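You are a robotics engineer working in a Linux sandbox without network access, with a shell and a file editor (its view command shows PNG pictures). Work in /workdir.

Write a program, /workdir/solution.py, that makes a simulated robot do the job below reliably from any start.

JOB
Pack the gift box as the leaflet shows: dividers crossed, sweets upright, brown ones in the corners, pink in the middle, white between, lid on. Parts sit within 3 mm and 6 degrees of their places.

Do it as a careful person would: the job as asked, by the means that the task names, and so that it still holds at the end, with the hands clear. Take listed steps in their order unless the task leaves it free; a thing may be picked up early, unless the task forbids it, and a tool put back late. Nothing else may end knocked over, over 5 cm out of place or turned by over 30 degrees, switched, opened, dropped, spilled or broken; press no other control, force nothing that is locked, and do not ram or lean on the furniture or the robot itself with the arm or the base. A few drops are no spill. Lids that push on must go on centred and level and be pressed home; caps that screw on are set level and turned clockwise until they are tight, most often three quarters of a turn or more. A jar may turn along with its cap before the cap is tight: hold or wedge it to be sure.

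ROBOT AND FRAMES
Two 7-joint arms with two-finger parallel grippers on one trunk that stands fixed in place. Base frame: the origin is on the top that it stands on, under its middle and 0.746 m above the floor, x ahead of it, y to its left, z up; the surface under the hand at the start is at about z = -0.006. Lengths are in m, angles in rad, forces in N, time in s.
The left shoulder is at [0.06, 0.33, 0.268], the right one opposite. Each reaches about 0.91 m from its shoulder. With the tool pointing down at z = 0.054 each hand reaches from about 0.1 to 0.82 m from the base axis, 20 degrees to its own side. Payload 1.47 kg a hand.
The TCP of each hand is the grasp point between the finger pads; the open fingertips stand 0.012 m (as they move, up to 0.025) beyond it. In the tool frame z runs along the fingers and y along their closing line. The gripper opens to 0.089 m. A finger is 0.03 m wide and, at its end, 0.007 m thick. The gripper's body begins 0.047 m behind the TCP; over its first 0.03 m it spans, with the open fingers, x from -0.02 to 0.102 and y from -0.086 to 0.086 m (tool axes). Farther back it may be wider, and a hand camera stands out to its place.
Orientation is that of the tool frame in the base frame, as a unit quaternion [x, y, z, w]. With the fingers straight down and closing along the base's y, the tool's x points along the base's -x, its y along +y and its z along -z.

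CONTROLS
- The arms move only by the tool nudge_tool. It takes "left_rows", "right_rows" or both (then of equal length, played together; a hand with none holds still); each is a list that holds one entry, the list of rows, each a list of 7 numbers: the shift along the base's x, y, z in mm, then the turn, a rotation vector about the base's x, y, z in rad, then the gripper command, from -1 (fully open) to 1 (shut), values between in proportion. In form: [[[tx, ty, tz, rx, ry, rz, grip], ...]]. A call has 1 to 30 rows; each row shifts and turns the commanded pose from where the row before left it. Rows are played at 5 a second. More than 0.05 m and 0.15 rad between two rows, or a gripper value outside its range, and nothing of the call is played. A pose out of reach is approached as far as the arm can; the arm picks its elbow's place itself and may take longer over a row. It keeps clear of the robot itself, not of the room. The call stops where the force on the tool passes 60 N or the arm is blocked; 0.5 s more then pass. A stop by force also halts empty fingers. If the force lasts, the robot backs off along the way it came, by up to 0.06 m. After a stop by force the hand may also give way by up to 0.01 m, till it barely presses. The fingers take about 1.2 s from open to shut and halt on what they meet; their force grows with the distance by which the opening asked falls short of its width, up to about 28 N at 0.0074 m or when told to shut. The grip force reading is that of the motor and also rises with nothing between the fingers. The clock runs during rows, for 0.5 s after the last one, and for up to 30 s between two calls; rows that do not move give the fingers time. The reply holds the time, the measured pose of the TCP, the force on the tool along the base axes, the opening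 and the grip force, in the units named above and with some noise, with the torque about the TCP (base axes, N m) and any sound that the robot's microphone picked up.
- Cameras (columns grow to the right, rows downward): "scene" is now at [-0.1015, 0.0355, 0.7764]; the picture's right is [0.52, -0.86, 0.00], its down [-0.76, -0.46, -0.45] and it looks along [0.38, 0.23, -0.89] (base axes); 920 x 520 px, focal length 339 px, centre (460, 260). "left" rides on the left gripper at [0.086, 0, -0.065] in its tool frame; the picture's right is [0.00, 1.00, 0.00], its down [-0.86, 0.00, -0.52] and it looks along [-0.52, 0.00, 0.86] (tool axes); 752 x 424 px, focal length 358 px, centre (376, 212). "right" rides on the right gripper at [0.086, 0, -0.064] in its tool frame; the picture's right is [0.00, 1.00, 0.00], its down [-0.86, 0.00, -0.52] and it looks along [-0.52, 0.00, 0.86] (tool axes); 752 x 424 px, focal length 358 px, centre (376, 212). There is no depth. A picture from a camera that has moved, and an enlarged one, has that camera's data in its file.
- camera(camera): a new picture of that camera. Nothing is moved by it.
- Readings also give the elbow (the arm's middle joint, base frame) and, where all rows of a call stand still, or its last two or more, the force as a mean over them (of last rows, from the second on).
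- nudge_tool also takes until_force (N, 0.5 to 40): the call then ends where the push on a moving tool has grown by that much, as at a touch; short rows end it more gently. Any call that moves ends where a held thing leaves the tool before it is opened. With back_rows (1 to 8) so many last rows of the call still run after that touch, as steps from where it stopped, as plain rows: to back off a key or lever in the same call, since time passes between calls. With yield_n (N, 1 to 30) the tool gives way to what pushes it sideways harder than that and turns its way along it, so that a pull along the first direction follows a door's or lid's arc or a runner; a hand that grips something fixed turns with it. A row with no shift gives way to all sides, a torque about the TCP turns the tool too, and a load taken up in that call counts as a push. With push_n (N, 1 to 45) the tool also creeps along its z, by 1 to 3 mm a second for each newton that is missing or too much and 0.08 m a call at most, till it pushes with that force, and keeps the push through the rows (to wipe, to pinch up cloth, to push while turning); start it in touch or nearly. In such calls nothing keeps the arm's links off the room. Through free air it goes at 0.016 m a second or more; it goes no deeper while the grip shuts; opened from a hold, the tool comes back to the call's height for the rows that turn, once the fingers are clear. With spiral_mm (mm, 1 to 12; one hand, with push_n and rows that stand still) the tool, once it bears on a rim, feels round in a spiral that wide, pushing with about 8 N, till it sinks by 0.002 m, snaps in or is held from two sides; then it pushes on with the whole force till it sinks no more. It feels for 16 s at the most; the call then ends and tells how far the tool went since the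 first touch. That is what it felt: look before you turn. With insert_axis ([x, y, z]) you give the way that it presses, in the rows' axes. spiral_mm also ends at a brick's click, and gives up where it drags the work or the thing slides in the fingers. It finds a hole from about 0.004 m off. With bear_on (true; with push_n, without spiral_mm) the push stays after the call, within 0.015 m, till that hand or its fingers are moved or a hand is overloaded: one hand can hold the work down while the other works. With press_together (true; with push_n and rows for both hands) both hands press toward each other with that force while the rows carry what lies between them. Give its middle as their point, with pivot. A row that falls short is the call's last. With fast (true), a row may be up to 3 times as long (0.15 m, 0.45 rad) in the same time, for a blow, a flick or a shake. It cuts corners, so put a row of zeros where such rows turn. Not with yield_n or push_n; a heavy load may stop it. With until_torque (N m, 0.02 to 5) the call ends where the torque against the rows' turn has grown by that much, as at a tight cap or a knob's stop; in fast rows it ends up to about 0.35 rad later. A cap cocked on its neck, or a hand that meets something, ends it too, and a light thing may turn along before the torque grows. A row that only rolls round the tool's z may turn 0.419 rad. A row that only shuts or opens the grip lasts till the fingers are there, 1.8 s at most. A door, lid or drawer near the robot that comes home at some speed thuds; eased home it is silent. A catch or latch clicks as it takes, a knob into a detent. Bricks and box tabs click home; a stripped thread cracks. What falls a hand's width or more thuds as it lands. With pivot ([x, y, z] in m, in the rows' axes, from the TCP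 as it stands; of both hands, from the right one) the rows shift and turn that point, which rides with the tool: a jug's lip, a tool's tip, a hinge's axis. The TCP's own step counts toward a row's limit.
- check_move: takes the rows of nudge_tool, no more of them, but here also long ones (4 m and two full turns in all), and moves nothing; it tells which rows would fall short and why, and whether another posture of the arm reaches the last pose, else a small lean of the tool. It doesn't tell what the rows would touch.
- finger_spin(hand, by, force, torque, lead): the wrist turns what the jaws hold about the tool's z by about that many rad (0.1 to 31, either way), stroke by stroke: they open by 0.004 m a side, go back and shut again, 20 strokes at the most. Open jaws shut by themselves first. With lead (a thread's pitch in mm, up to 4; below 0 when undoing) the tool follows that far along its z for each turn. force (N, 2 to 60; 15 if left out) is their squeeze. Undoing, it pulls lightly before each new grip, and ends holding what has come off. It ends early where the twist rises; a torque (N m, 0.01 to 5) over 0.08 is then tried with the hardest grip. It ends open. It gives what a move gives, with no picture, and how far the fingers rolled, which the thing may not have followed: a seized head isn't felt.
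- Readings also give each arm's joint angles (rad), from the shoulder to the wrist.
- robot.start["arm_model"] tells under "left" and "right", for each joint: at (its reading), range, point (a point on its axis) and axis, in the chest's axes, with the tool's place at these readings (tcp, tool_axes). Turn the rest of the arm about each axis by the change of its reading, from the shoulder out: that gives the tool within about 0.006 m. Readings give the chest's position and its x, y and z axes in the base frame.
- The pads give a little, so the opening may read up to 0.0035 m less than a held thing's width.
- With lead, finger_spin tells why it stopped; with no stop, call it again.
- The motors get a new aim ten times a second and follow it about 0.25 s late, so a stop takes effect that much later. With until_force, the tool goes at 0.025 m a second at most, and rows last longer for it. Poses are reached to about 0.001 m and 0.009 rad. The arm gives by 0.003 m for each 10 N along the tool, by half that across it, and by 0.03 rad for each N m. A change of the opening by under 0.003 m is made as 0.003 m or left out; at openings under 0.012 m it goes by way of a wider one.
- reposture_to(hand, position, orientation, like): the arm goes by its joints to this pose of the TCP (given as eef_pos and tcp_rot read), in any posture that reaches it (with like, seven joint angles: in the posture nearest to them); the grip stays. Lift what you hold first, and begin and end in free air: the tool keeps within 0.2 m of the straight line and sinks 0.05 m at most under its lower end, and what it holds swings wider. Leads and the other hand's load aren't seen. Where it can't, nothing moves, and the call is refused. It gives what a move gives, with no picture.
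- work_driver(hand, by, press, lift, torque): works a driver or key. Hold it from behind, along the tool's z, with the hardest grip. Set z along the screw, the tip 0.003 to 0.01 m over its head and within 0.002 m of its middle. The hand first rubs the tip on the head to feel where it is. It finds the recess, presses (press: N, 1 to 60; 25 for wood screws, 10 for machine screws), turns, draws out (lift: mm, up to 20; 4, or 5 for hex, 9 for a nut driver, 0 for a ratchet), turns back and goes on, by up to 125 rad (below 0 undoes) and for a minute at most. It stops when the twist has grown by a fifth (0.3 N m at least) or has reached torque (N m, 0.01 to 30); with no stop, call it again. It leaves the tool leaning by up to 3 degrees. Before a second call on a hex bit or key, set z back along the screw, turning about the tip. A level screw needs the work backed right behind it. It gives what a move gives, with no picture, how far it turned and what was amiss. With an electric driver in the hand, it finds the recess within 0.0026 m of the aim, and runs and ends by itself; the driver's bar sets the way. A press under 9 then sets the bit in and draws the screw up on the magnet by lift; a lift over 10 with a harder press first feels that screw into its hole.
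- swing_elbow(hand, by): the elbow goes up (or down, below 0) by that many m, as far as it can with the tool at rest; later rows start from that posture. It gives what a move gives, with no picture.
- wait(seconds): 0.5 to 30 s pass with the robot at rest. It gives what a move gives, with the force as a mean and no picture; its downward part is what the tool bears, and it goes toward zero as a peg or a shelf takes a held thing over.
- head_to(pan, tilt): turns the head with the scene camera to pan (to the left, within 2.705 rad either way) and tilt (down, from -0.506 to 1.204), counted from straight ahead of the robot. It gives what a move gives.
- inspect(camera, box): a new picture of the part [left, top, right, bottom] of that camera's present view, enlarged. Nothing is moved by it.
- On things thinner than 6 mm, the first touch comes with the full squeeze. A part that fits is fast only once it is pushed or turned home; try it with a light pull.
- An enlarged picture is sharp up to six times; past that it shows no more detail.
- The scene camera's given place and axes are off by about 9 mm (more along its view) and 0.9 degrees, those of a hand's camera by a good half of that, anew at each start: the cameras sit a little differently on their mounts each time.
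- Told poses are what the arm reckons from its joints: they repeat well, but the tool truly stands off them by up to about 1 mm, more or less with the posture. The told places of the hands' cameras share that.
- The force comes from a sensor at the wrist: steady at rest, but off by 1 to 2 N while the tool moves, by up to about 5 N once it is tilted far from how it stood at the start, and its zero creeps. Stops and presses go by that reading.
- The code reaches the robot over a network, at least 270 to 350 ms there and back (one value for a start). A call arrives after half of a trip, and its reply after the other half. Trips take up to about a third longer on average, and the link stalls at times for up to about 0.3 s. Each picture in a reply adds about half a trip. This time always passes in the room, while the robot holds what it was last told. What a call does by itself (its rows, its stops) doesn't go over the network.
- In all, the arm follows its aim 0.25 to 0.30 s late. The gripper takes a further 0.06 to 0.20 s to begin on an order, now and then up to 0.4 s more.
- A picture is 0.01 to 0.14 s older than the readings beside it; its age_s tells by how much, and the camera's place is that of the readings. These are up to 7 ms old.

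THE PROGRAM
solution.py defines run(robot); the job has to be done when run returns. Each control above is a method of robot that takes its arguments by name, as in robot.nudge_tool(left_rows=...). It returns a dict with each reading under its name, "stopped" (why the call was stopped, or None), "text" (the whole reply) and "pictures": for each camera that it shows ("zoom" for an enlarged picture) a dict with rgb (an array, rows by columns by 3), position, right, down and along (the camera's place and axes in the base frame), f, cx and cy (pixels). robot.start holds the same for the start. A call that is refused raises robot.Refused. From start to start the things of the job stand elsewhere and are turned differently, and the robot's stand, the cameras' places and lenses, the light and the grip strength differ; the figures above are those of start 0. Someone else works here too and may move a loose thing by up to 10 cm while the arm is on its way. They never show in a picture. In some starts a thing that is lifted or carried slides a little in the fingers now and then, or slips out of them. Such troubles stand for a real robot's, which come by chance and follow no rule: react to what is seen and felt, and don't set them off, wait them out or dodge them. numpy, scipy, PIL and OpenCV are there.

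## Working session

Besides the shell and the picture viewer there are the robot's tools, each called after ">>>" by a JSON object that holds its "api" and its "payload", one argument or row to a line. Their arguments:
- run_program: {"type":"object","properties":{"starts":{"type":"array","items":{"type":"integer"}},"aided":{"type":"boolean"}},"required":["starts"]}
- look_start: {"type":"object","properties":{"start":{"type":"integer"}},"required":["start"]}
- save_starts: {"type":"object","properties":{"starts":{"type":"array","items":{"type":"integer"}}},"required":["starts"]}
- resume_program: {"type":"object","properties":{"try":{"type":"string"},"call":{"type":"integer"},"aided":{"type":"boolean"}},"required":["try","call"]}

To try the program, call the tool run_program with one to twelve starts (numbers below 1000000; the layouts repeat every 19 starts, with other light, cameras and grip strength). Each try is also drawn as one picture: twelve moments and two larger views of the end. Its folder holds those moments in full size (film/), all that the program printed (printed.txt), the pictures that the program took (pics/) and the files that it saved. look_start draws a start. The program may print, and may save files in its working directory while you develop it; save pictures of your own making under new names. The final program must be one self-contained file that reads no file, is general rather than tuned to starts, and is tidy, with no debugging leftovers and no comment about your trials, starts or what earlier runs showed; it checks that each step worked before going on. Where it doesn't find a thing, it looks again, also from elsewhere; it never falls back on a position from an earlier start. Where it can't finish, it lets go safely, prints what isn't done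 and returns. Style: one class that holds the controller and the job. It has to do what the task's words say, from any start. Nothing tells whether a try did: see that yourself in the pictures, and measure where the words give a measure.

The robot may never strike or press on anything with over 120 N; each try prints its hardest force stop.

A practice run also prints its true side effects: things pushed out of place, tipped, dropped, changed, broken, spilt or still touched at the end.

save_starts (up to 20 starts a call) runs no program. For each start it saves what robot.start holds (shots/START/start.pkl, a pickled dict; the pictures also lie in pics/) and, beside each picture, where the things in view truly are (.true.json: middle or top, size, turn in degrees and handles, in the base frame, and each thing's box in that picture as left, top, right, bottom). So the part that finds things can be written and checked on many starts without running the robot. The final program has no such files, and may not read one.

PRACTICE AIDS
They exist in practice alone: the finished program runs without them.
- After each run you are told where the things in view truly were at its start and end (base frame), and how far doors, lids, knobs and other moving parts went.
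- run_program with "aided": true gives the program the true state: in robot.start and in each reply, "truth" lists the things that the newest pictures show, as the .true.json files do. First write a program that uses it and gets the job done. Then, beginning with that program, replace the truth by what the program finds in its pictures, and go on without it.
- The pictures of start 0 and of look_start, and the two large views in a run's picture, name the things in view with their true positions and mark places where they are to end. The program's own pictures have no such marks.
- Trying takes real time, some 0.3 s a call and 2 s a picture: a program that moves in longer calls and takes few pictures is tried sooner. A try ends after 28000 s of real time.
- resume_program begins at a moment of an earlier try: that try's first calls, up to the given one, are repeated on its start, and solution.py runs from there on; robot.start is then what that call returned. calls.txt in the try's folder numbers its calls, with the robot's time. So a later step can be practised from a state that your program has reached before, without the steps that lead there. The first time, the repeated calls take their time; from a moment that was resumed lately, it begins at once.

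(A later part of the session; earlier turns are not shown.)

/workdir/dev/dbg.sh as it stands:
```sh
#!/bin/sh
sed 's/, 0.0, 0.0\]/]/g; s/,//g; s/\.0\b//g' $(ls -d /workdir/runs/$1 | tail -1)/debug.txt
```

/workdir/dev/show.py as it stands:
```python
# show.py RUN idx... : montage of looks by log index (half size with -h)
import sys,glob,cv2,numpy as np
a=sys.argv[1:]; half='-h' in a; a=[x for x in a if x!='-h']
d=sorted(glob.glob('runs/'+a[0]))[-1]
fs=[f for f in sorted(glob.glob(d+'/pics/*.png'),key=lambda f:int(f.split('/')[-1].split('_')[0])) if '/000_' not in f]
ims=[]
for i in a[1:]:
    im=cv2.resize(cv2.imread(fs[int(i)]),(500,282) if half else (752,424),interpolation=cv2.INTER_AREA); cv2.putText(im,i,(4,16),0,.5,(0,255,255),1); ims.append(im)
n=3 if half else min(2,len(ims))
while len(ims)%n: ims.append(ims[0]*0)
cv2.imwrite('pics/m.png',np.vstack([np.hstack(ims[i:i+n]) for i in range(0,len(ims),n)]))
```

```bash
cd /workdir && sed -n 1,290p dev/job.py
```

```text
# ---------------------------------------------------------------- the robot and the job

SIDE = {"left": 1, "right": -1}
OTHER = {"left": "right", "right": "left"}
SHOULDER = {"left": np.array([0.06, 0.33]), "right": np.array([0.06, -0.33])}
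OPEN = 88.8 * MM
# A hand's pose is that of its nearly shut fingertips: z up the fingers, the camera toward -x.
FINGER = 24.8 * MM
TRAVEL_HEIGHT = 75 * MM
ATTEMPTS = 8

LOWER_SLOTS = [pose_of(way * CELL / 2, 0, BOX_FLOOR + DIVIDER_HALF[2], QUARTER) for way in (1, -1)]
UPPER_SLOTS = [pose_of(0, way * CELL / 2, BOX_FLOOR + DIVIDER_HALF[2]) for way in (-1, 1)]
CELLS = {"pink": [(0, 0)],
         "white": [(0, 1), (1, 0), (-1, 0), (0, -1)],
         "brown": [(1, 1), (-1, 1), (1, -1), (-1, -1)]}
# The fingers are too thick for a cell, so they stay just over the dividers.
OVER_DIVIDERS = BOX_FLOOR + 2 * DIVIDER_HALF[2] + 1.2 * MM
SWEET_GRIP = {"pink": 26 * MM, "white": 27 * MM, "brown": 27 * MM}
SWEET_GUIDE = {"pink": 26.5 * MM, "white": 24.5 * MM, "brown": 24.5 * MM}
LID_DEPTH = 16 * MM
NUDGES = [np.array(way) * size * MM for size in (0.7, 1.5)
          for way in ((0, 0), (0, 1), (0, -1), (1, 0), (-1, 0), (1, 1), (-1, -1), (1, -1), (-1, 1))]


def need(condition, trouble):
    if not condition:
        raise RuntimeError(trouble)


class BoxPacker:
    """Drives the robot through the leaflet's steps, checking each and repeating what failed."""

    def __init__(self, robot):
        self.robot = robot
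        self.readings = dict(robot.start)
        self.jaw = dict.fromkeys(SIDE, OPEN)
        self.aim = {}
        for hand, side in SIDE.items():
            pose = self.hand_pose(hand)
            wound = self.bearing(hand, pose) + side * (np.pi + self.readings[hand + "_joint angles"][6])
            pose[3] = wound + wrapped(pose[3] - wound)
            self.aim[hand] = pose
        self.parked = set()
        self.lens = {}
        self.searches = {}
        self.table = -5 * MM
        self.box = None
        self.box_lost = True
        self.load = None

    # ------------------------------------------------------------ moving

    def hand_pose(self, hand):
        turn = Rotation.from_quat(self.readings[hand + "_tcp_rot"]) * Rotation.from_euler("Y", np.pi)
        return np.r_[self.readings[hand + "_eef_pos"] - turn.apply([0, 0, FINGER]), turn.as_euler("ZYX")]

    def opening(self, hand):
        return self.readings[hand + "_opening"]

    def grips(self, hand):
        return self.readings[hand + "_grasp_force"] > 0.8

    @staticmethod
    def bearing(hand, pose):
        return np.arctan2(pose[1] - SHOULDER[hand][1], pose[0] - SHOULDER[hand][0])

    def twist(self, hand, pose):
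        """How far the wrist is from one end of its range, which spans nearly a full turn."""
        return SIDE[hand] * (pose[3] - self.bearing(hand, pose)) % (2 * np.pi)

    def unwound(self, hand, pose):
        """The same pose, with its yaw counted so that the wrist stays in its range on the way."""
        return np.r_[pose[:3], self.bearing(hand, pose) + SIDE[hand] * self.twist(hand, pose), pose[4:]]

    def grip_command(self, hand):
        return float(np.clip(1 - 2 * self.jaw[hand] / OPEN, -1, 1))

    def rows(self, hand, start, goal, stride, turn=0.14):
        """Rows that lead from one pose to another, straight but for bows round the trunk and the arms' feet."""
        def path(count):
            poses = np.linspace(start, goal, count + 1)
            gone = np.linspace(0, apart(start, goal), count + 1)
            for centre, room in ((SHOULDER[OTHER[hand]], 0.22), (np.zeros(2), 0.26), (SHOULDER[hand], 0.28)):
                radii = np.linalg.norm(poses[:, :2] - centre, axis=1)
                least = np.minimum(radii[0] + 2 * gone ** 2, radii[-1] + 2 * gone[::-1] ** 2).clip(0, room)
                poses[:, :2] += unit(poses[:, :2] - centre) * (least - radii).clip(0)[:, None]
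            return poses

        length = 40 * np.linalg.norm(np.diff(path(40)[:, :3], axis=0), axis=1).max()
        poses = path(int(max(length / stride, np.linalg.norm(goal[3:] - start[3:]) / turn)) + 1)
        turns = Rotation.from_euler("ZYX", poses[:, 3:])
        shifts = np.diff(poses[:, :3] + turns.apply([0, 0, FINGER]), axis=0) / MM
        steps = np.c_[shifts, (turns[1:] * turns[:-1].inv()).as_rotvec()]
        return [step + [self.grip_command(hand)] for step in steps.tolist()]

    def play(self, hand, rows, rest=2, **options):
        """Plays the rows and `rest` still ones. Returns why they were stopped, or ''."""
        rows = rows + [[0.0] * 6 + [self.grip_command(hand)]] * rest
        for first in range(0, len(rows), 30):
            self.readings.update(self.robot.nudge_tool(**{hand + "_rows": [rows[first:first + 30]]}, **options))
            if self.readings["stopped"]:
                return self.readings["stopped"]
        return ""

    def drive(self, hand, goal, stride, unwind=False, **options):
        """Moves a hand toward a pose, starting over where the arm fell short. True if it got there."""
        self.parked.discard(hand)
        for _ in range(3):
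            start = self.aim[hand]
            goal = np.r_[goal[:3], start[3] + wrapped(goal[3] - start[3]), goal[4:]]
            goal = self.unwound(hand, goal) if unwind else goal
            stopped = self.play(hand, self.rows(hand, start, goal, stride), **options)
            pose = self.hand_pose(hand)
            miss = joined(inverse(goal), pose)
            if not stopped and abs(miss[:3]).max() < 2 * MM and abs(miss[3:]).max() < 0.02:
                self.aim[hand] = goal
                return True
            self.aim[hand] = self.unwound(hand, pose)
            if "left the tool" in stopped:
                self.play(hand, [])
                need(self.load is None or self.grips(hand), "it slipped out of the fingers")
            elif stopped or np.linalg.norm(self.readings[hand + "_ft_force"]) > 8:
                break
        return False

    def move(self, hand, goal, stride=0.035, **options):
        need(self.drive(hand, goal, stride, **options), "the hand did not get where it should")

    def feel(self, hand, goal, force=3.0):
        """Moves slowly toward a pose. True if the hand touched something on the way."""
        return not self.drive(hand, goal, 2 * MM, until_force=force)

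    def settle(self, hand, goal):
        """Moves to a pose and corrects what the arm lands beside it."""
        self.move(hand, goal, stride=0.015)
        for _ in range(3):
            error = self.hand_pose(hand)[:3] - goal[:3]
            if abs(error).max() < 0.45 * MM:
                break
            self.aim[hand] = self.aim[hand] + pose_of(*(0.7 * error))
            self.move(hand, goal)

    def set_jaw(self, hand, opening):
        self.jaw[hand] = opening
        if self.play(hand, [], rest=3):
            self.play(hand, [], rest=3)
            self.aim[hand] = self.unwound(hand, self.hand_pose(hand))

    def rise(self, hand, height=TRAVEL_HEIGHT):
        missing = self.table + height - self.aim[hand][2]
        if missing > 2 * MM:
            self.move(hand, raised(self.aim[hand], missing), stride=0.012)

    def travel(self, hand, goal, roughly=False):
        """Goes to or over a pose, above the things on the table and with the other arm out of the way."""
        self.park(OTHER[hand])
        self.rise(hand)
        over = raised(goal, max(0.0, self.table + TRAVEL_HEIGHT - goal[2]))
        need(self.drive(hand, over, 0.035, unwind=True) or roughly, "the hand did not get where it should")

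    def park(self, hand):
        if hand not in self.parked:
            side = SIDE[hand]
            self.drive(hand, raised(self.aim[hand], max(0.0, 0.125 - self.aim[hand][2])), 0.015)
            self.move(hand, pose_of(0.18, side * 0.64, 0.2, side * 2.0), unwind=True)
            self.parked.add(hand)

    # ------------------------------------------------------------ planning

    def can_reach(self, hand, poses):
        self.park(OTHER[hand])
        route = [self.aim[hand]]
        for pose in poses:
            pose = self.unwound(hand, pose)
            route += [raised(pose, 0.06), pose, raised(pose, 0.06)]
        rows = [row for leg in zip(route, route[1:]) for row in self.rows(hand, *leg, 0.15, 0.6)]
        return "every row is in reach" in self.robot.check_move(**{hand + "_rows": [rows]})["text"]

    def strain(self, hand, pose):
        """How awkward a pose is: near the wrist's stop, far out, or with the camera by the leaflet."""
        margin = np.pi - abs(self.twist(hand, pose) - np.pi)
        distance = apart(placed(pose, [0, 0, 0.15]), SHOULDER[hand])
        if margin < 0.25 or not 0.15 < distance < 0.72:
            return np.inf
        return (ramp(margin, 0.7, 0.25) + distance + 2 * ramp(distance, 0.21, 0.15)
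                + 0.2 * abs(wrapped(pose[3])) + 2 * ramp(abs(wrapped(pose[3])), 1.9, 2.8))

    def choose(self, thing, turns, grips, places, checked):
        """The easiest hand, grip, and equivalent turns of a thing and its place."""
        options = []
        for hand, turn, (cost, grip), place in product(SIDE, range(turns), grips, places):
            plan = SimpleNamespace(hand=hand, grip=grip, place=place,
                                   thing=thing + pose_of(yaw=2 * np.pi * turn / turns))
            poses = [joined(plan.thing, grip), joined(self.box, place, grip)]
            cost += sum(self.strain(hand, pose) for pose in poses) + 0.2 * abs(wrapped(poses[0][3] - poses[1][3]))
            cost += 0.3 if hand in self.parked else 0.1 * (abs(wrapped(poses[0][3] - self.aim[hand][3])) > 0.2)
            if cost < np.inf:
                options.append((cost, poses, plan))
        need(options, "it is out of reach")
        options.sort(key=lambda option: option[0])
        best_cost, _, best = options[0]
        options.sort(key=lambda option: option[0] - best_cost + 3 * (option[2].hand != best.hand))
        plan = next((plan for _, poses, plan in options[:80] if not checked or self.can_reach(plan.hand, poses)), None)
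        need(plan is not None, "it is out of reach")
        return plan

    # ------------------------------------------------------------ looking

    def look(self, hand):
        picture = self.robot.camera(camera=hand)["pictures"][hand]
        view = make_view(picture, self.lens.get(hand, np.zeros(7)))
        if hand in self.lens:
            hide_fingers(view, self.hand_pose(hand), self.opening(hand))
        return view

    def head_view(self, side):
        """An enlarged view of one half of the table, with the arms out of the way."""
        for hand in SIDE:
            self.park(hand)
        camera = self.robot.start["pictures"]["scene"]
        middle = np.array([camera["cx"] - SIDE[side] * 0.27 * camera["f"], camera["cy"]])
        half = np.array([0.42, 0.237]) * camera["f"]
        part = np.r_[middle - half, middle + half].astype(int).tolist()
        return make_view(self.robot.inspect(camera="scene", box=part)["pictures"]["zoom"], np.zeros(7))

    def sightings(self, side, search):
        """What a search finds in one view of the table after another: from the head, then from the hands."""
        hands = (side, OTHER[side])
        for hand in hands:
            yield from search(self.head_view(hand))
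        for hand, y in product(hands, (0.24, 0.44, 0.04)):
            self.jaw[hand] = OPEN
            self.park(OTHER[hand])
            self.rise(hand, 0.13)
            self.travel(hand, pose_of(0.28, SIDE[hand] * y, 0.22, SIDE[hand] * QUARTER, 0.3))
            yield from search(self.look(hand))

    def find(self, name, side, search):
        """The next sighting of a kind of thing. When the sightings run out, the search begins anew."""
        found = next(self.searches[name], None) if name in self.searches else None
        if found is None:
            self.searches[name] = self.sightings(side, search)
            found = next(self.searches[name], None)
        need(found is not None, f"no {name} is to be seen")
        return found

    def squares(self, view, area, model):
        pose = find_square(view, area, self.table, model)
        return [] if pose is None else [pose]

    def note_box(self, pose):
        """Keeps the box's pose, with its sides numbered as before."""
        before = 0.0 if self.box is None else self.box[3]
        self.box = pose_of(*pose[:2], self.table, before + wrapped(pose[3] - before, QUARTER))

    def find_box(self):
        self.note_box(self.find("box", "left", lambda view: self.squares(view, TABLE_AREA, BOX)))
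        self.box_lost = False

    def measure_box(self, view):
        """Updates the box's pose from a close view. False if the view does not show it."""
        guesses = [self.box] + self.squares(view, (*self.box[:2], 0.22), BOX)
        guesses = [pose_of(*guess[:2], self.table, guess[3]) for guess in guesses]
        pose, share = best_fit(view, BOX, guesses, [5 * MM, 5 * MM, 0.5 * MM, 0.05, 0, 0], 4 * MM)
        if share > 0.35:
            self.note_box(pose)
            self.searches.pop("box", None)
        self.box_lost = share <= 0.35
        return not self.box_lost

    def calibrate(self, hand):
        """Finds how a hand's camera sits, from views of the empty box and of the fingers over its floor."""
        self.jaw[hand] = 60 * MM
        yaw = min((0, SIDE[hand] * QUARTER), key=lambda turn: self.strain(hand, self.box + pose_of(yaw=turn)))
        views, poses = [], []
        for offset in ((0.02, 0.04, 0.15), (0, -0.025, 0.085)):
            self.travel(hand, joined(self.box, pose_of(yaw=yaw), pose_of(*offset)))
            views.append(self.look(hand))
            poses.append(find_square(views[-1], (*self.box[:2], 0.25), self.table, BOX))
            self.box_lost = poses[-1] is None
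            need(not self.box_lost, "the box is not where it was seen")
            self.note_box(poses[-1])
        need(apart(*poses) < 8 * MM, "the box moved")
        inside = joined(self.box, pose_of(z=18 * MM, yaw=yaw))
        self.travel(hand, inside)
        need(not self.feel(hand, inside), "something is in the box")
        views.append(self.look(hand))
```

```bash
cd /workdir && sed -n 290,530p dev/job.py; cat dev/x2.py; cat dev/tv.py
```

```text
        views.append(self.look(hand))
        fingers = joined(self.hand_pose(hand), pose_of(z=3.9 * MM))
        lens, box, agreed = fit_lens(views, poses[-1], fingers, self.opening(hand))
        need(agreed, "the views of the box do not agree")
        self.lens[hand], self.table = lens, box[2]
        self.note_box(box)

    # ------------------------------------------------------------ picking and placing

    def approach(self, thing, search, turns, grips, places, opening):
        """Hovers over a thing until a fresh look finds it right under the hand. Returns the plan for it."""
        for look in range(5):
            plan = self.choose(thing, turns, grips, places, checked=look > 0)
            self.jaw[plan.hand] = opening
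            self.travel(plan.hand, joined(plan.thing, plan.grip), roughly=look == 0)
            found = search(self.look(plan.hand), thing[:2])
            need(found, "it is not where it was seen")
            thing = min(found, key=lambda pose: apart(pose, plan.thing))
            if look > 0 and apart(thing, plan.thing) < 3 * MM:
                yaw = plan.thing[3] + wrapped(thing[3] - plan.thing[3], 2 * np.pi / turns)
                plan.thing = pose_of(*thing[:3], yaw)
                return plan
        raise RuntimeError("it does not keep still")

    def take(self, plan, clearance, opening):
        """Lowers the open fingers round a thing, feeling for the last stretch, and closes them."""
        hand, goal = plan.hand, joined(plan.thing, plan.grip)
        self.settle(hand, raised(goal, clearance))
        need(not self.feel(hand, goal), "the fingers met something")
        plan.wide = self.jaw[hand]
        self.set_jaw(hand, opening)
        need(self.grips(hand), "the fingers closed on nothing")
        plan.held = joined(inverse(self.hand_pose(hand)), plan.thing)
        plan.held[1] = 0
        self.load = plan
        self.move(hand, raised(self.aim[hand], 15 * MM), stride=4 * MM)

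    def let_go(self, hand, opening):
        self.load = None
        self.set_jaw(hand, opening)

    def seat(self, plan):
        """The hand's pose that brings the held thing to its place."""
        return joined(self.box, plan.place, inverse(plan.held))

    def line_up(self, plan, measure_held, heights):
        """Lowers a held thing toward its place in stages, looking at it and at the box before each."""
        hand, stage = plan.hand, 0
        self.travel(hand, self.seat(plan))
        for _ in range(len(heights) + 5):
            before, view = self.seat(plan), self.look(hand)
            plan.held = measure_held(seen_from(self.hand_pose(hand), view), plan.held)
            if not self.measure_box(view):
                self.rise(hand, 0.15)
                need(self.measure_box(self.look(hand)), "the box is not where it was seen")
            goal = self.seat(plan)
            if apart(goal, before) + BOX_OUTER * abs(wrapped(goal[3] - before[3])) > 4 * MM:
                self.travel(hand, goal)
                stage = 0
            else:
                need(stage == 0 or not self.feel(hand, raised(goal, heights[stage])), "it met something")
                self.settle(hand, raised(goal, heights[stage]))
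                stage += 1
            if stage == len(heights):
                return
        raise RuntimeError("it does not keep still")

    def lower_in(self, hand, seat):
        """Lowers by feel; where it catches, lifts a little and tries beside it. True once it is down."""
        def press(force):
            self.feel(hand, np.r_[self.aim[hand][:2], seat[2] - 5 * MM, seat[3:]], force)
            return self.hand_pose(hand)[2] - seat[2]

        for x, y in NUDGES:
            short = press(2.5)
            if 1.5 * MM < short < 6.5 * MM:
                short = press(9.0)
            if short < 4.5 * MM:
                return True
            self.move(hand, raised(self.aim[hand], 2.5 * MM))
            self.settle(hand, raised(seat, short + 2 * MM) + pose_of(*turned(seat[3]) @ [x, y, 0]))
        return False

    def recover(self):
        """Sets down what a hand still holds, where it was taken from, and lifts both hands clear."""
        plan, self.load = self.load, None
        if plan is not None:
            self.searches.clear()
            if self.grips(plan.hand):
                goal = joined(plan.thing, inverse(plan.held))
                self.travel(plan.hand, goal)
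                self.settle(plan.hand, raised(goal, 25 * MM))
                self.lower_in(plan.hand, goal)
            self.set_jaw(plan.hand, plan.wide)
        for hand in SIDE:
            self.rise(hand)

    # ------------------------------------------------------------ dividers

    def loose_dividers(self, view, area, spread, slots_up):
        z = self.table + DIVIDER_IN_RACK
        found = [np.r_[pose[:2], z, pose[3:]] for pose in find_dividers(view, area, z, spread)
                 if apart(pose, self.box) > BOX_OUTER and (notch_depth(view, pose) > 0.14) == slots_up]
        return sorted(found, key=lambda pose: -pose[0])

    def pack_divider(self, slot, slots_up):
        def measure_held(view, held):
            held, share = fit([view], DIVIDER, slid_to_corners(view, held, 12 * MM),
                              [5 * MM, 0.5 * MM, 0, 0.01, 0.02, 0], 1.2 * MM)
            need(share > 0.2, "it is not in the fingers")
            return held

        divider = self.find(f"divider with its slots {'up' if slots_up else 'down'}", "left",
                            lambda view: self.loose_dividers(view, TABLE_AREA, LEVEL, slots_up))
        grips = [(abs(along) * 50 + abs(lean) * 8, pose_of(along, 0, 8 * MM * abs(lean), pitch=lean))
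                 for along in (0, -CELL, CELL) for lean in (0, -0.25, 0.25, 0.5)]
        plan = self.approach(divider, lambda view, near: self.loose_dividers(view, (*near, 0.14), SLIDING, slots_up),
                             2, grips, [slot, slot + pose_of(yaw=np.pi)], 20 * MM)
        hand = plan.hand
        self.take(plan, 18 * MM, 0)
        plan.held[[3, 5]] = 0
        over_rim = BOX_TOP - BOX_FLOOR
        self.line_up(plan, measure_held, (over_rim + 8 * MM, over_rim + 2.5 * MM))
        need(self.lower_in(hand, self.seat(plan)), "it does not go into its guides")
        self.let_go(hand, 14 * MM)
        self.rise(hand, 0.09)
        view = self.look(hand)
        self.measure_box(view)
        fit([seen_from(self.box, view)], DIVIDER, plan.place, [0, 2 * MM, 2 * MM, 0.02, 0.02, 0], 3 * MM)

    # ------------------------------------------------------------ sweets

    def loose_sweets(self, view, area, kind):
        z = self.table + TRAY_FLOOR + FOOT_BELOW
        return [pose_of(*sweet.pose[:2], z) for sweet in find_sweets(view, area, z, 24)
                if sweet.kind == kind and apart(sweet.pose, self.box) > 0.09]

    def pack_sweet(self, kind, cell):
        def measure_held(view, held):
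            need(self.grips(hand), "it is not in the fingers")
            return fit([view], SWEETS[kind], held, [3 * MM, 0.5 * MM, 0, 0, 0, 0], 4 * MM)[0]

        sweet = self.find(f"{kind} sweet", "right", lambda view: self.loose_sweets(view, TABLE_AREA, kind))
        back = 9 * MM if all(cell) else 0
        place = pose_of(cell[0] * CELL, cell[1] * CELL, BOX_FLOOR + FOOT_BELOW, np.arctan2(cell[1], cell[0]))
        grips = [(0, pose_of(-back, 0, -2.1 * MM, yaw)) for yaw in (0, np.pi)]
        plan = self.approach(sweet, lambda view, near: self.loose_sweets(view, (*near, 0.055), kind),
                             8, grips, [place], 44 * MM)
        hand = plan.hand
        self.take(plan, 20 * MM, SWEET_GRIP[kind])
        plan.held[4:] = 0
        drop = OVER_DIVIDERS + plan.held[2] - place[2]
        self.line_up(plan, measure_held, (drop + 18 * MM, drop))
        self.let_go(hand, 36 * MM)
        self.set_jaw(hand, SWEET_GUIDE[kind])
        self.set_jaw(hand, 32 * MM)
        self.rise(hand)
        view = self.look(hand)
        self.measure_box(view)
        fit([seen_from(self.box, view)], SWEETS[kind], place, [5 * MM, 5 * MM, 0, 0, 0, 0], 5 * MM)

    # ------------------------------------------------------------ lid

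    def put_lid(self):
        lid = self.find("lid", "left", lambda view: self.squares(view, TABLE_AREA, LID))
        lid[2] = self.table
        grips = [(abs(lean) * 8 + yaw * 2, pose_of(z=LID_TOP + 2 * MM + 15 * MM * abs(lean), yaw=yaw, pitch=lean))
                 for yaw in (0, np.pi / 4) for lean in (0, -0.25, 0.25)]
        plan = self.approach(lid, lambda view, near: self.squares(view, (*near, 0.22), LID),
                             4, grips, [pose_of(z=BOX_TOP, yaw=k * QUARTER) for k in range(4)], 60 * MM)
        hand = plan.hand
        self.take(plan, 22 * MM, 30 * MM)
        self.travel(hand, self.seat(plan))
        for height in (10 * MM, 3 * MM):
            plan.held, share = fit([seen_from(self.hand_pose(hand), self.look(hand))], LID, plan.held,
                                   [5 * MM, 5 * MM, 2 * MM, 0.1, 0.03, 0.03], 8 * MM)
            need(share > 0.5, "it is not in the fingers")
            self.settle(hand, raised(self.seat(plan), height))
        goal = self.seat(plan)
        self.feel(hand, raised(goal, -25 * MM), 4)
        need(self.hand_pose(hand)[2] < goal[2] - 3 * MM, "it does not go over the rim")
        self.feel(hand, raised(goal, -25 * MM), 15)
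        need(self.hand_pose(hand)[2] < goal[2] - LID_DEPTH + 1.5 * MM, "it does not go home")
        self.let_go(hand, 60 * MM)
        self.rise(hand, 0.14)
        view = self.look(hand)
        fit([seen_from(self.box, view)], LID, raised(plan.place, -LID_DEPTH), [5 * MM] * 3 + [0.05] * 3, 4 * MM)

    # ------------------------------------------------------------ the job

    def steps(self):
        for hand in ("right", "left"):
            yield f"check of the {hand} camera", self.calibrate, (hand,)
        for slots, slots_up in ((LOWER_SLOTS, True), (UPPER_SLOTS, False)):
            for slot in slots:
                yield f"{'lower' if slots_up else 'upper'} divider", self.pack_divider, (slot, slots_up)
        for kind, cells in CELLS.items():
            for cell in cells:
                yield f"{kind} sweet", self.pack_sweet, (kind, cell)
        yield "lid", self.put_lid, ()

    def trouble_with(self, action, *arguments):
        """Does something. Returns what went wrong, or None."""
        try:
            action(*arguments)
        except (RuntimeError, self.robot.Refused) as trouble:
            return str(trouble)
        return None

    def attempt(self, step, arguments):
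        """Repeats a step until it works. Returns the last trouble if it never does."""
        for _ in range(ATTEMPTS):
            trouble = self.trouble_with(self.find_box) if self.box_lost else None
            trouble = trouble or self.trouble_with(step, *arguments)
            if trouble is None:
                break
            self.trouble_with(self.recover)
        return trouble

    def work(self):
        self.robot.head_to(pan=0.0, tilt=1.1)
        for hand in SIDE:
            self.drive(hand, np.r_[0.35, self.aim[hand][1], 0.28, self.aim[hand][3:]], 0.035)
        steps = list(self.steps())
        for number, (name, step, arguments) in enumerate(steps):
            trouble = self.attempt(step, arguments)
            if trouble:
                print(f"Not done: {name} ({trouble})", *(later[0] for later in steps[number + 1:]), sep=", ")
                break
        for hand in SIDE:
            self.trouble_with(self.park, hand)


def run(robot):
    BoxPacker(robot).work()
def _main(j):
    j.robot.head_to(pan=0.0, tilt=1.1)
    for hand in SIDE: j.move(hand, np.r_[0.35, j.aim[hand][1], 0.28, j.aim[hand][3:]])
    for name, step, a in list(j.steps())[:6]: j.attempt(step, a)
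    rng = np.random.default_rng(int(abs(j.box[0]) * 1e7)); h = 'right'
    v = j.head_view(h); S = [(k, p) for k in SWEETS for p in j.loose_sweets(v, TABLE_AREA, k)]
    S.sort(key=lambda s: -s[1][1]); mid = np.mean([p for k, p in S], 0)
    for n, (k, p) in enumerate(S):
        try:
            j.jaw[h] = .044; j.travel(h, p)
            p = min(j.loose_sweets(j.look(h), (*p[:2], .055), k), key=lambda q: apart(p, q))
            j.travel(h, p); j.feel(h, raised(p, -.002)); j.set_jaw(h, .027)
            to = joined(j.box, pose_of(*rng.uniform(-.065, .065, 2))) if n % 2 == 0 else (mid + pose_of(rng.uniform(-.06, .06), .03) if n > 2 else j.box + pose_of(-.11, -.03))
            to = pose_of(*to[:2], j.table + .062)
            j.travel(h, to + pose_of(y=-.07)); j.move(h, to + pose_of(y=-.07))
            rows = j.rows(h, j.aim[h], to + pose_of(y=.05), .0201)
            for r in rows[2:]: r[6] = 0.0
            j.jaw[h] = .0444; j.play(h, rows); j.aim[h] = j.unwound(h, j.hand_pose(h))
        except Exception as e: print('skip', e)
    j.head_view('left'); j.head_view('right')
    T = {tuple(t['centre']): t for e in _LOG[-2:] for t in e['truth'] if 'sweet' in t['name'] and 'tray' not in t['name']}
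    print('RESULT', _rel(_LOG[-1]['truth']))
    j.jaw[h] = .044
    for t in T.values():
        p = pose_of(*t['centre'])
        if apart(p, j.box) < .09: continue
        for off in (pose_of(.04, .07), pose_of()):
            j.travel(h, p + off, roughly=True); j.look(h)
    j.jaw[h] = OPEN
    for off in (pose_of(.07, .045, .09), pose_of(.07, -.045, .09), pose_of(.05, 0, .09)):
        j.travel(h, joined(j.box, off), roughly=True); j.look(h)
import pickle,glob,time,sys
from vision import *
np.set_printoptions(precision=1,suppress=True,linewidth=200)
LOGS=sorted(glob.glob('runs/00[67]_*/log.pkl'))
def overlay(view,items,name=None,gain=150):
    im=np.ascontiguousarray((view.rgb*gain).clip(0,255).astype(np.uint8))
    im[view.clear==0,1]+=60
    for model,pose in items:
        L=model.outline(within(pose,eye(view)))
        for u in project(view,placed(pose,L[:,0])): cv2.circle(im,tuple(int(x) for x in np.round(u.clip(-9e3,9e3))),1,(255,0,0),-1)
        for u in match(view,model,pose,.0012).pixels: cv2.circle(im,tuple(int(x) for x in np.round(u)),1,(0,255,0),-1)
    if name: cv2.imwrite(name,im[...,::-1])
    return im
def err(pose,T,name,per):
    t=min((t for t in T if t['name'].endswith(name)),key=lambda t:apart(t['centre'],pose))
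    z=t['foot_top_z'][0]+{'box':0,'lid':0,'divider':.011,'sweet':.0166}[name]
    return np.r_[(pose[:3]-[*t['centre'][:2],z])*1000,np.degrees(wrapped(pose[3]-np.radians(t['yaw']),per))]
if __name__=='__main__':
  for f in LOGS:
    log=pickle.load(open(f,'rb')); print(f)
    for tag,r in log:
        if tag not in sys.argv[1:]: continue
        v=make_view(list(r['pictures'].values())[0],np.zeros(7)); T=log[0][1]['truth']
        t=time.time()
        b=find_square(v,(.3,.1,.5),-.005,BOX); l=find_square(v,(.3,.35,.4),-.005,LID)
        print(' ',tag,'box',None if b is None else (err(b,T,'box',QUARTER),round(support(v,BOX,b),2)),'lid',None if l is None else (err(l,T,'lid',QUARTER),round(support(v,LID,l),2)))
        D=find_dividers(v,(.3,.25,.3),.012,LEVEL); print('   div',[(err(d,T,'divider',np.pi).round().tolist(),float(round(support(v,DIVIDER,d),2)),round(float(notch_depth(v,d)),2)) for d in sorted(D,key=lambda d:d[0])])
        S=find_sweets(v,(.3,-.15,.3),.015); print('   sw',[(s.kind[0],int(np.linalg.norm(err(s.pose,T,'sweet',1)[:2])),round(float(s.share),2)) for s in S],round(time.time()-t,1))
```

```bash
cd /workdir && dev/dbg.sh 046_start16 | head -90
```

```text
   look 0 call 8 scene sightings
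>> calibrate ['right'] call 8 t 17.5
   look 1 call 11 right calibrate
   look 2 call 13 right calibrate
   look 3 call 17 right calibrate
    lens [-3.6 -0.9 -9.9 0.2 0.2 -0.3] -0.0032 [265.8 151 -7.3 8.7] True
   TRUTH divi@[0.239 0.355 0.009] t180!; divi@[0.28 0.374 0.009] t180!
>> calibrate ['left'] call 17 t 41.7
   look 4 call 23 left calibrate
   look 5 call 25 left calibrate
   look 6 call 29 left calibrate
    lens [3.9 7.4 5.1 -0.2 -0.6 0.5] -0.0045 [265.6 150.7 -7.6 7.9] True
   TRUTH divi@[0.239 0.355 0.009] t180!; divi@[0.28 0.374 0.009] t180!
>> pack_divider [True] call 29 t 77.3
   look 7 call 32 scene sightings
  plan left [249.1 360.1 9.4 295.3] [0 0 0 0] [24 0 15 270]
   look 8 call 34 left approach
   check ['right_rows'] right hand would fall short: row 15 16 17 (row 15: the arm would meet the robot's body; short by 0.01 m and 0 rad; another pos
   check ['right_rows'] right hand would fall short: row 15 16 17 18 19 20 21 22 23 24 25 (row 15: the arm would meet the robot's body; short by
   check ['right_rows'] right hand would fall short: row 15 16 17 (row 15: the arm would meet the robot's body; short by 0.007 m and 0.017 rad; another 
   check ['right_rows'] right hand would fall short: row 15 16 17 (row 15: the arm would meet the robot's body; short by 0.007 m and 0.017 rad; another 
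   check ['right_rows'] right hand would fall short: row 16 (row 16: the arm would meet the robot's body; short by 0.004 m and 0 rad; another posture of
   check ['right_rows'] right hand would fall short: row 15 16 17 (row 15: the arm would meet the other arm; short by 0.05 m and 0.052 rad; another post
  plan right [197.8 337.2 9.4 294] [48 0 0 0] [24 0 15 270]
   look 9 call 46 right approach
>> take [] call 46 t 123.8
    settle [0.3 0.3 -0.3 -0 0.4 -0.1] jaw 20/0
    jaw 0 -> 2.4/24
>> line_up [(0.043500000000000004 0.038000000000000006)] call 52 t 136.9
   look 10 call 55 right line_up
    fit measure_held DIV [-47.4 -0.9 0.1 0.6 -0.4 0] d [0.8 -0.9 0 0.6 -0 0] 0.73
    fit measure_box BOX [264.5 150.6 -7.6 8.7] d [-1.1 -0.1 -0 0.8] 0.91
    settle [0.2 0.3 -0.3 0 0.2 0.1] jaw 2.4/25
   look 11 call 58 right line_up
    fit measure_held DIV [-47.9 -0.4 0.1 0.5 -0.3 0] d [-0.5 0.5 0 -0 0.1 0] 0.71
    fit measure_box BOX [264.8 150.3 -7.5 8.8] d [0.4 -0.2 0.1 0] 0.92
    settle [0.2 0.3 -0.4 -0 0.3 0.1] jaw 2.4/24.5
>> lower_in ['right'] call 60 t 149.1
   touch call 61 [0.5 0.3 1.9] [0.1 0 0.2] [-0.01 0.01 0.01]
    jaw 14 -> 14/0.1
   look 12 call 64 right pack_divider
    fit measure_box BOX [264.7 150.8 -7.6 8.8] d [-0.2 0.5 -0 0] 0.89
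    fit pack_divider DIV [24 2.1 18.3 270.4 0.1 0] d [0 2.1 3.3 0.4 0.1 0] 0.95
   TRUTH divi 0.7 z4; divi@[0.239 0.355 0.009] t180!; divi@[0.28 0.374 0.009] t180!
>> pack_divider [True] call 64 t 158.9
   look 13 call 68 scene sightings
   look 14 call 70 left sightings
  plan right [165.8 314 9.4 294.2] [0 0 0 0] [-24 0 15 270]
   FELL call 74 right hand out of reach approached as far as the arm can: row 29 (row 29: the arm would meet the other arm; short by 0.012 m and 0.017 rad)
   FELL call 75 right hand out of reach approached as far as the arm can: row 1 (row 1: the arm would meet the other arm; short by 0.015 m and 0.017 rad)
   FELL call 76 right hand out of reach approached as far as the arm can: row 1 (row 1: the arm would meet the other arm; short by 0.028 m and 0.035 rad)
   FELL call 77 right hand out of reach approached as far as the arm can: row 1 (row 1: the arm would meet the other arm; short by 0.028 m and 0.035 rad)
   SHORT call 77 right [165.8 314 67.4 -65.8] [168.5 201.3 82.7 -72 0.1 -0.1]
   look 15 call 78 right approach
RESULT trouble pack_divider [True] call 78 it is not where it was seen
>> recover [] call 78 t 208
>> pack_divider [True] call 78 t 208
   look 16 call 83 left sightings
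  plan right [162.1 319.6 9.4 294.3] [0 0 0 0] [-24 0 15 270]
   FELL call 87 right hand out of reach approached as far as the arm can: row 29 (row 29: the arm would meet the other arm; short by 0.006 m and 0 rad)
   FELL call 88 right hand out of reach approached as far as the arm can: row 1 (row 1: the arm would meet the other arm; short by 0.014 m and 0.017 rad)
   FELL call 89 right hand out of reach approached as far as the arm can: row 1 (row 1: the arm would meet the other arm; short by 0.03 m and 0.017 rad)
   FELL call 90 right hand out of reach approached as far as the arm can: row 1 (row 1: the arm would meet the other arm; short by 0.03 m and 0.017 rad)
   SHORT call 90 right [162.1 319.6 67.4 -65.7] [168.3 200.4 83.8 -71.3 0.1 -0.1]
   look 17 call 91 right approach
RESULT trouble pack_divider [True] call 91 it is not where it was seen
>> recover [] call 91 t 252.5
>> pack_divider [True] call 91 t 252.5
   look 18 call 97 left sightings
   look 19 call 102 right sightings
   look 20 call 104 right sightings
   look 21 call 106 right sightings
   look 22 call 110 scene sightings
   look 23 call 111 scene sightings
   look 24 call 113 left sightings
  plan right [165 314.5 9.4 294.2] [0 0 0 0] [-24 0 15 270]
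   FELL call 117 right hand out of reach approached as far as the arm can: row 29 (row 29: the arm would meet the other arm; short by 0.013 m and 0.017 rad)
   FELL call 118 right hand out of reach approached as far as the arm can: row 1 (row 1: the arm would meet the other arm; short by 0.015 m and 0.017 rad)
   FELL call 119 right hand out of reach approached as far as the arm can: row 1 (row 1: the arm would meet the other arm; short by 0.029 m and 0.035 rad)
   FELL call 120 right hand out of reach approached as far as the arm can: row 1 (row 1: the arm would meet the other arm; short by 0.029 m and 0.035 rad)
   SHORT call 120 right [165 314.5 67.4 -65.8] [167 199.9 83.9 -72.1 -0.2 -0.1]
   look 25 call 121 right approach
RESULT trouble pack_divider [True] call 121 it is not where it was seen
>> recover [] call 121 t 367.5
>> pack_divider [True] call 121 t 367.5
   look 26 call 126 left sightings
  plan right [162.9 319.8 9.4 294.3] [0 0 0 0] [-24 0 15 270]
   FELL call 130 right hand out of reach approached as far as the arm can: row 29 (row 29: the arm would meet the other arm; short by 0.006 m and 0 rad)
   FELL call 131 right hand out of reach approached as far as the arm can: row 1 (row 1: the arm would meet the other arm; short by 0.014 m and 0.017 rad)
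   FELL call 132 right hand out of reach approached as far as the arm can: row 1 (row 1: the arm would meet the other arm; short by 0.03 m and 0.035 rad)
```

```bash
cd /workdir && dev/dbg.sh 046_start2 | awk '/>> put_lid/{f=1} f' | head -70; echo ------; dev/dbg.sh 046_start52 | head -24
```

```text
>> put_lid [] call 416 t 871.1
   look 81 call 420 scene sightings
   look 82 call 421 scene sightings
   look 83 call 423 left sightings
   look 84 call 425 left sightings
  plan left [113.5 484.2 -4.5 -1.4] [0 0 22.5 0] [0 0 39.5 0]
   look 85 call 428 left approach
   check ['left_rows'] left hand would fall short: row 2 (row 2: joint 2 4 at its end (1 is at the shoulder); short by 0.02 m and 0 rad; another postu
   check ['left_rows'] left hand would fall short: row 2 (row 2: joint 2 4 at its end (1 is at the shoulder); short by 0.02 m and 0 rad; another postu
   check ['left_rows'] left hand would fall short: row 2 (row 2: joint 2 4 at its end (1 is at the shoulder); short by 0.02 m and 0 rad; another postu
   check ['left_rows'] left hand would fall short: row 4 (row 4: joint 2 4 at its end (1 is at the shoulder); short by 0.019 m and 0 rad; another post
   check ['left_rows'] left hand would fall short: row 4 (row 4: joint 2 4 at its end (1 is at the shoulder); short by 0.019 m and 0 rad; another post
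   check ['left_rows'] left hand would fall short: row 4 (row 4: joint 2 4 at its end (1 is at the shoulder); short by 0.019 m and 0 rad; another post
  plan left [114.8 485.1 -4.9 268.6] [0 0 26.2 0 -14.3 0] [0 0 39.5 270]
   look 86 call 437 left approach
>> take [] call 437 t 910.9
    settle [0.1 0.2 0.3 0.3 0 -0.2] jaw 59.9/0
    jaw 30 -> 38.1/26.8
   look 87 call 445 left put_lid
    fit put_lid LID [-12.1 -0.3 -24.6 -12.7 18.9 -4.3] d [-5.6 -0.3 1.8 -12.5 4.6 -4.5] 0.86
    settle [-0.1 -0.2 0.4 0.2 -0.1 -0.3] jaw 36.6/24.6
   look 88 call 447 left put_lid
    fit put_lid LID [-11.7 -0.4 -24.2 -12.8 18.8 -4.3] d [0.4 -0.1 0.4 -0.1 -0.1 0] 0.86
    settle [0.5 -0.1 0.1 0.1 -0.2 -0.3] jaw 36.6/25.1
   touch call 452 [0.1 -0 25.5] [0.6 0 0.1] [0.03 0.11 -0.04]
RESULT trouble put_lid [] call 452 it does not go over the rim
>> recover [] call 452 t 940.8
    settle [-0.2 0.4 0.3 0.3 0.3 -0.3] jaw 34.8/17
>> lower_in ['left'] call 457 t 952.5
   touch call 458 [-0.3 -0.3 11.1] [0.4 -0.2 -0.8] [0.04 0.07 -0.02]
    settle [0.1 -0.6 -0.7 -0.4 -0.1 0.4] jaw 34.8/17.5
   touch call 464 [0.1 -0.3 12.5] [0.6 -0.3 -0.4] [0.04 0.11 -0.03]
    settle [-0.1 -0.1 0.3 0.1 0 0.3] jaw 34.8/17.6
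   touch call 467 [-0.2 0.2 12] [0.8 0 -0.3] [0.02 0.14 -0.04]
    settle [0.1 0.1 0 -0.3 -0.1 0.2] jaw 34.8/17.1
   touch call 470 [0.4 0.5 12.1] [0.4 -0.5 -0.9] [0.08 0.07 -0.02]
    settle [-0.7 0.1 0.6 0.3 -0 -0.4] jaw 34.8/16.8
   touch call 476 [-0.4 0.6 11.1] [0.7 0 -0.9] [-0.01 0.12 -0.03]
    settle [0.1 -0.1 -0.1 -0.3 -0.1 0.2] jaw 34.8/17.3
   touch call 479 [-0 -0.4 12.1] [0.5 -0.3 -0.8] [0.05 0.08 -0.03]
    settle [0.4 -0 0 0.1 0.5 0.3] jaw 34.8/17.5
   touch call 482 [0.3 0.1 11.3] [0.6 -0.1 -0.8] [0.03 0.09 -0.03]
    settle [0.1 -0.2 -0.2 0.1 -0.3 0.3] jaw 34.8/16.8
   touch call 488 [-0.8 -0.2 11.6] [0.6 -0.2 -0.9] [0.03 0.09 -0.03]
    settle [0.2 -0.2 -0.3 -0.3 0.3 -0] jaw 34.8/17.1
   touch call 491 [0 0.4 10.6] [0.5 -0.3 -0.9] [0.06 0.08 -0.03]
    settle [0.1 0.1 -0.4 0.4 -0.2 -0.2] jaw 34.8/17
   touch call 494 [-0.2 -0.2 9.9] [0.3 -0.3 -0.7] [0.04 0.06 -0.02]
    settle [-0.2 -0.6 0.2 -0 0.2 0.5] jaw 34.8/17.3
   touch call 500 [-0.7 0.4 10.8] [0.2 -0.5 0.1] [-0.01 0.16 -0.01]
    settle [-0.2 -0.4 -0.3 -0.1 -0.1 -0] jaw 34.8/17
   touch call 504 [-0.4 -0.4 10.1] [0.6 -0.1 -0.9] [0.03 0.09 -0.03]
    settle [-0.4 0 0.3 -0.1 -0 0.1] jaw 34.8/17.2
   touch call 509 [-0.7 -0.2 8.9] [0.3 -0.5 -0.4] [0.06 0.1 -0.01]
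    settle [0.3 0.2 -0.3 -0.3 -0 0.4] jaw 34.8/17
   touch call 512 [0.3 0.1 10.2] [0.3 -0.4 -0.7] [0.07 0.06 -0.02]
    settle [-0.1 0.3 -0.4 0.4 0.5 -0.1] jaw 34.8/17
   touch call 516 [-0.2 0.1 9.9] [0 -0.1 -0.8] [0.02]
    settle [-0.7 -0.7 -0.3 -0.1 -0.2 -0.2] jaw 34.8/17.1
   touch call 522 [-0.9 -0.5 8.5] [0.1 -0.3 -0.1] [0.02 0.11 -0.02]
    settle [0.4 0.1 0.1 -0.1 -0 0.1] jaw 34.8/17.1
   touch call 525 [0.2 0.3 8.9] [0.1 -0.3 0.4] [0.03 0.12 0]
    settle [-0.1 -0.1 0.1 -0.1 -0 0.1] jaw 34.8/17.4
   touch call 529 [-0.4 -0.2 9.2] [0.2 -0.3 -0.7] [0.06 0.03 -0.01]
    settle [0.1 0.4 0.4 -0.1 -0 0.1] jaw 34.8/17.4
    jaw 60 -> 59.9/0.1
>> put_lid [] call 536 t 1074.4
   look 89 call 539 scene sightings
   look 90 call 540 scene sightings
   look 91 call 542 left sightings
------
   look 0 call 8 scene sightings
>> calibrate ['right'] call 8 t 19.2
   look 1 call 10 right calibrate
   look 2 call 12 right calibrate
RESULT trouble calibrate ['right'] call 12 the box is not where it was seen
>> recover [] call 12 t 29.6
   look 3 call 15 scene sightings
>> calibrate ['right'] call 15 t 39.4
   look 4 call 17 right calibrate
   look 5 call 19 right calibrate
RESULT trouble calibrate ['right'] call 19 the box is not where it was seen
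>> recover [] call 19 t 49.9
   look 6 call 23 left sightings
   look 7 call 25 left sightings
   look 8 call 27 left sightings
>> calibrate ['right'] call 27 t 74.7
   look 9 call 33 right calibrate
   look 10 call 35 right calibrate
RESULT trouble calibrate ['right'] call 35 the box is not where it was seen
>> recover [] call 35 t 96.3
   look 11 call 38 right sightings
   look 12 call 40 right sightings
   look 13 call 42 right sightings
>> calibrate ['right'] call 42 t 112.4
```

```bash
cd /workdir && python dev/show.py 046_start2 81 86 87 88 && cp pics/m.png pics/m1.png && python dev/show.py 046_start52 1 2 && cp pics/m.png pics/m2.png && python -c "
import cv2,numpy as np
cv2.imwrite('pics/m.png',np.vstack([cv2.imread('pics/m1.png'),cv2.imread('pics/m2.png')]))"
```

```text
(no output)
```

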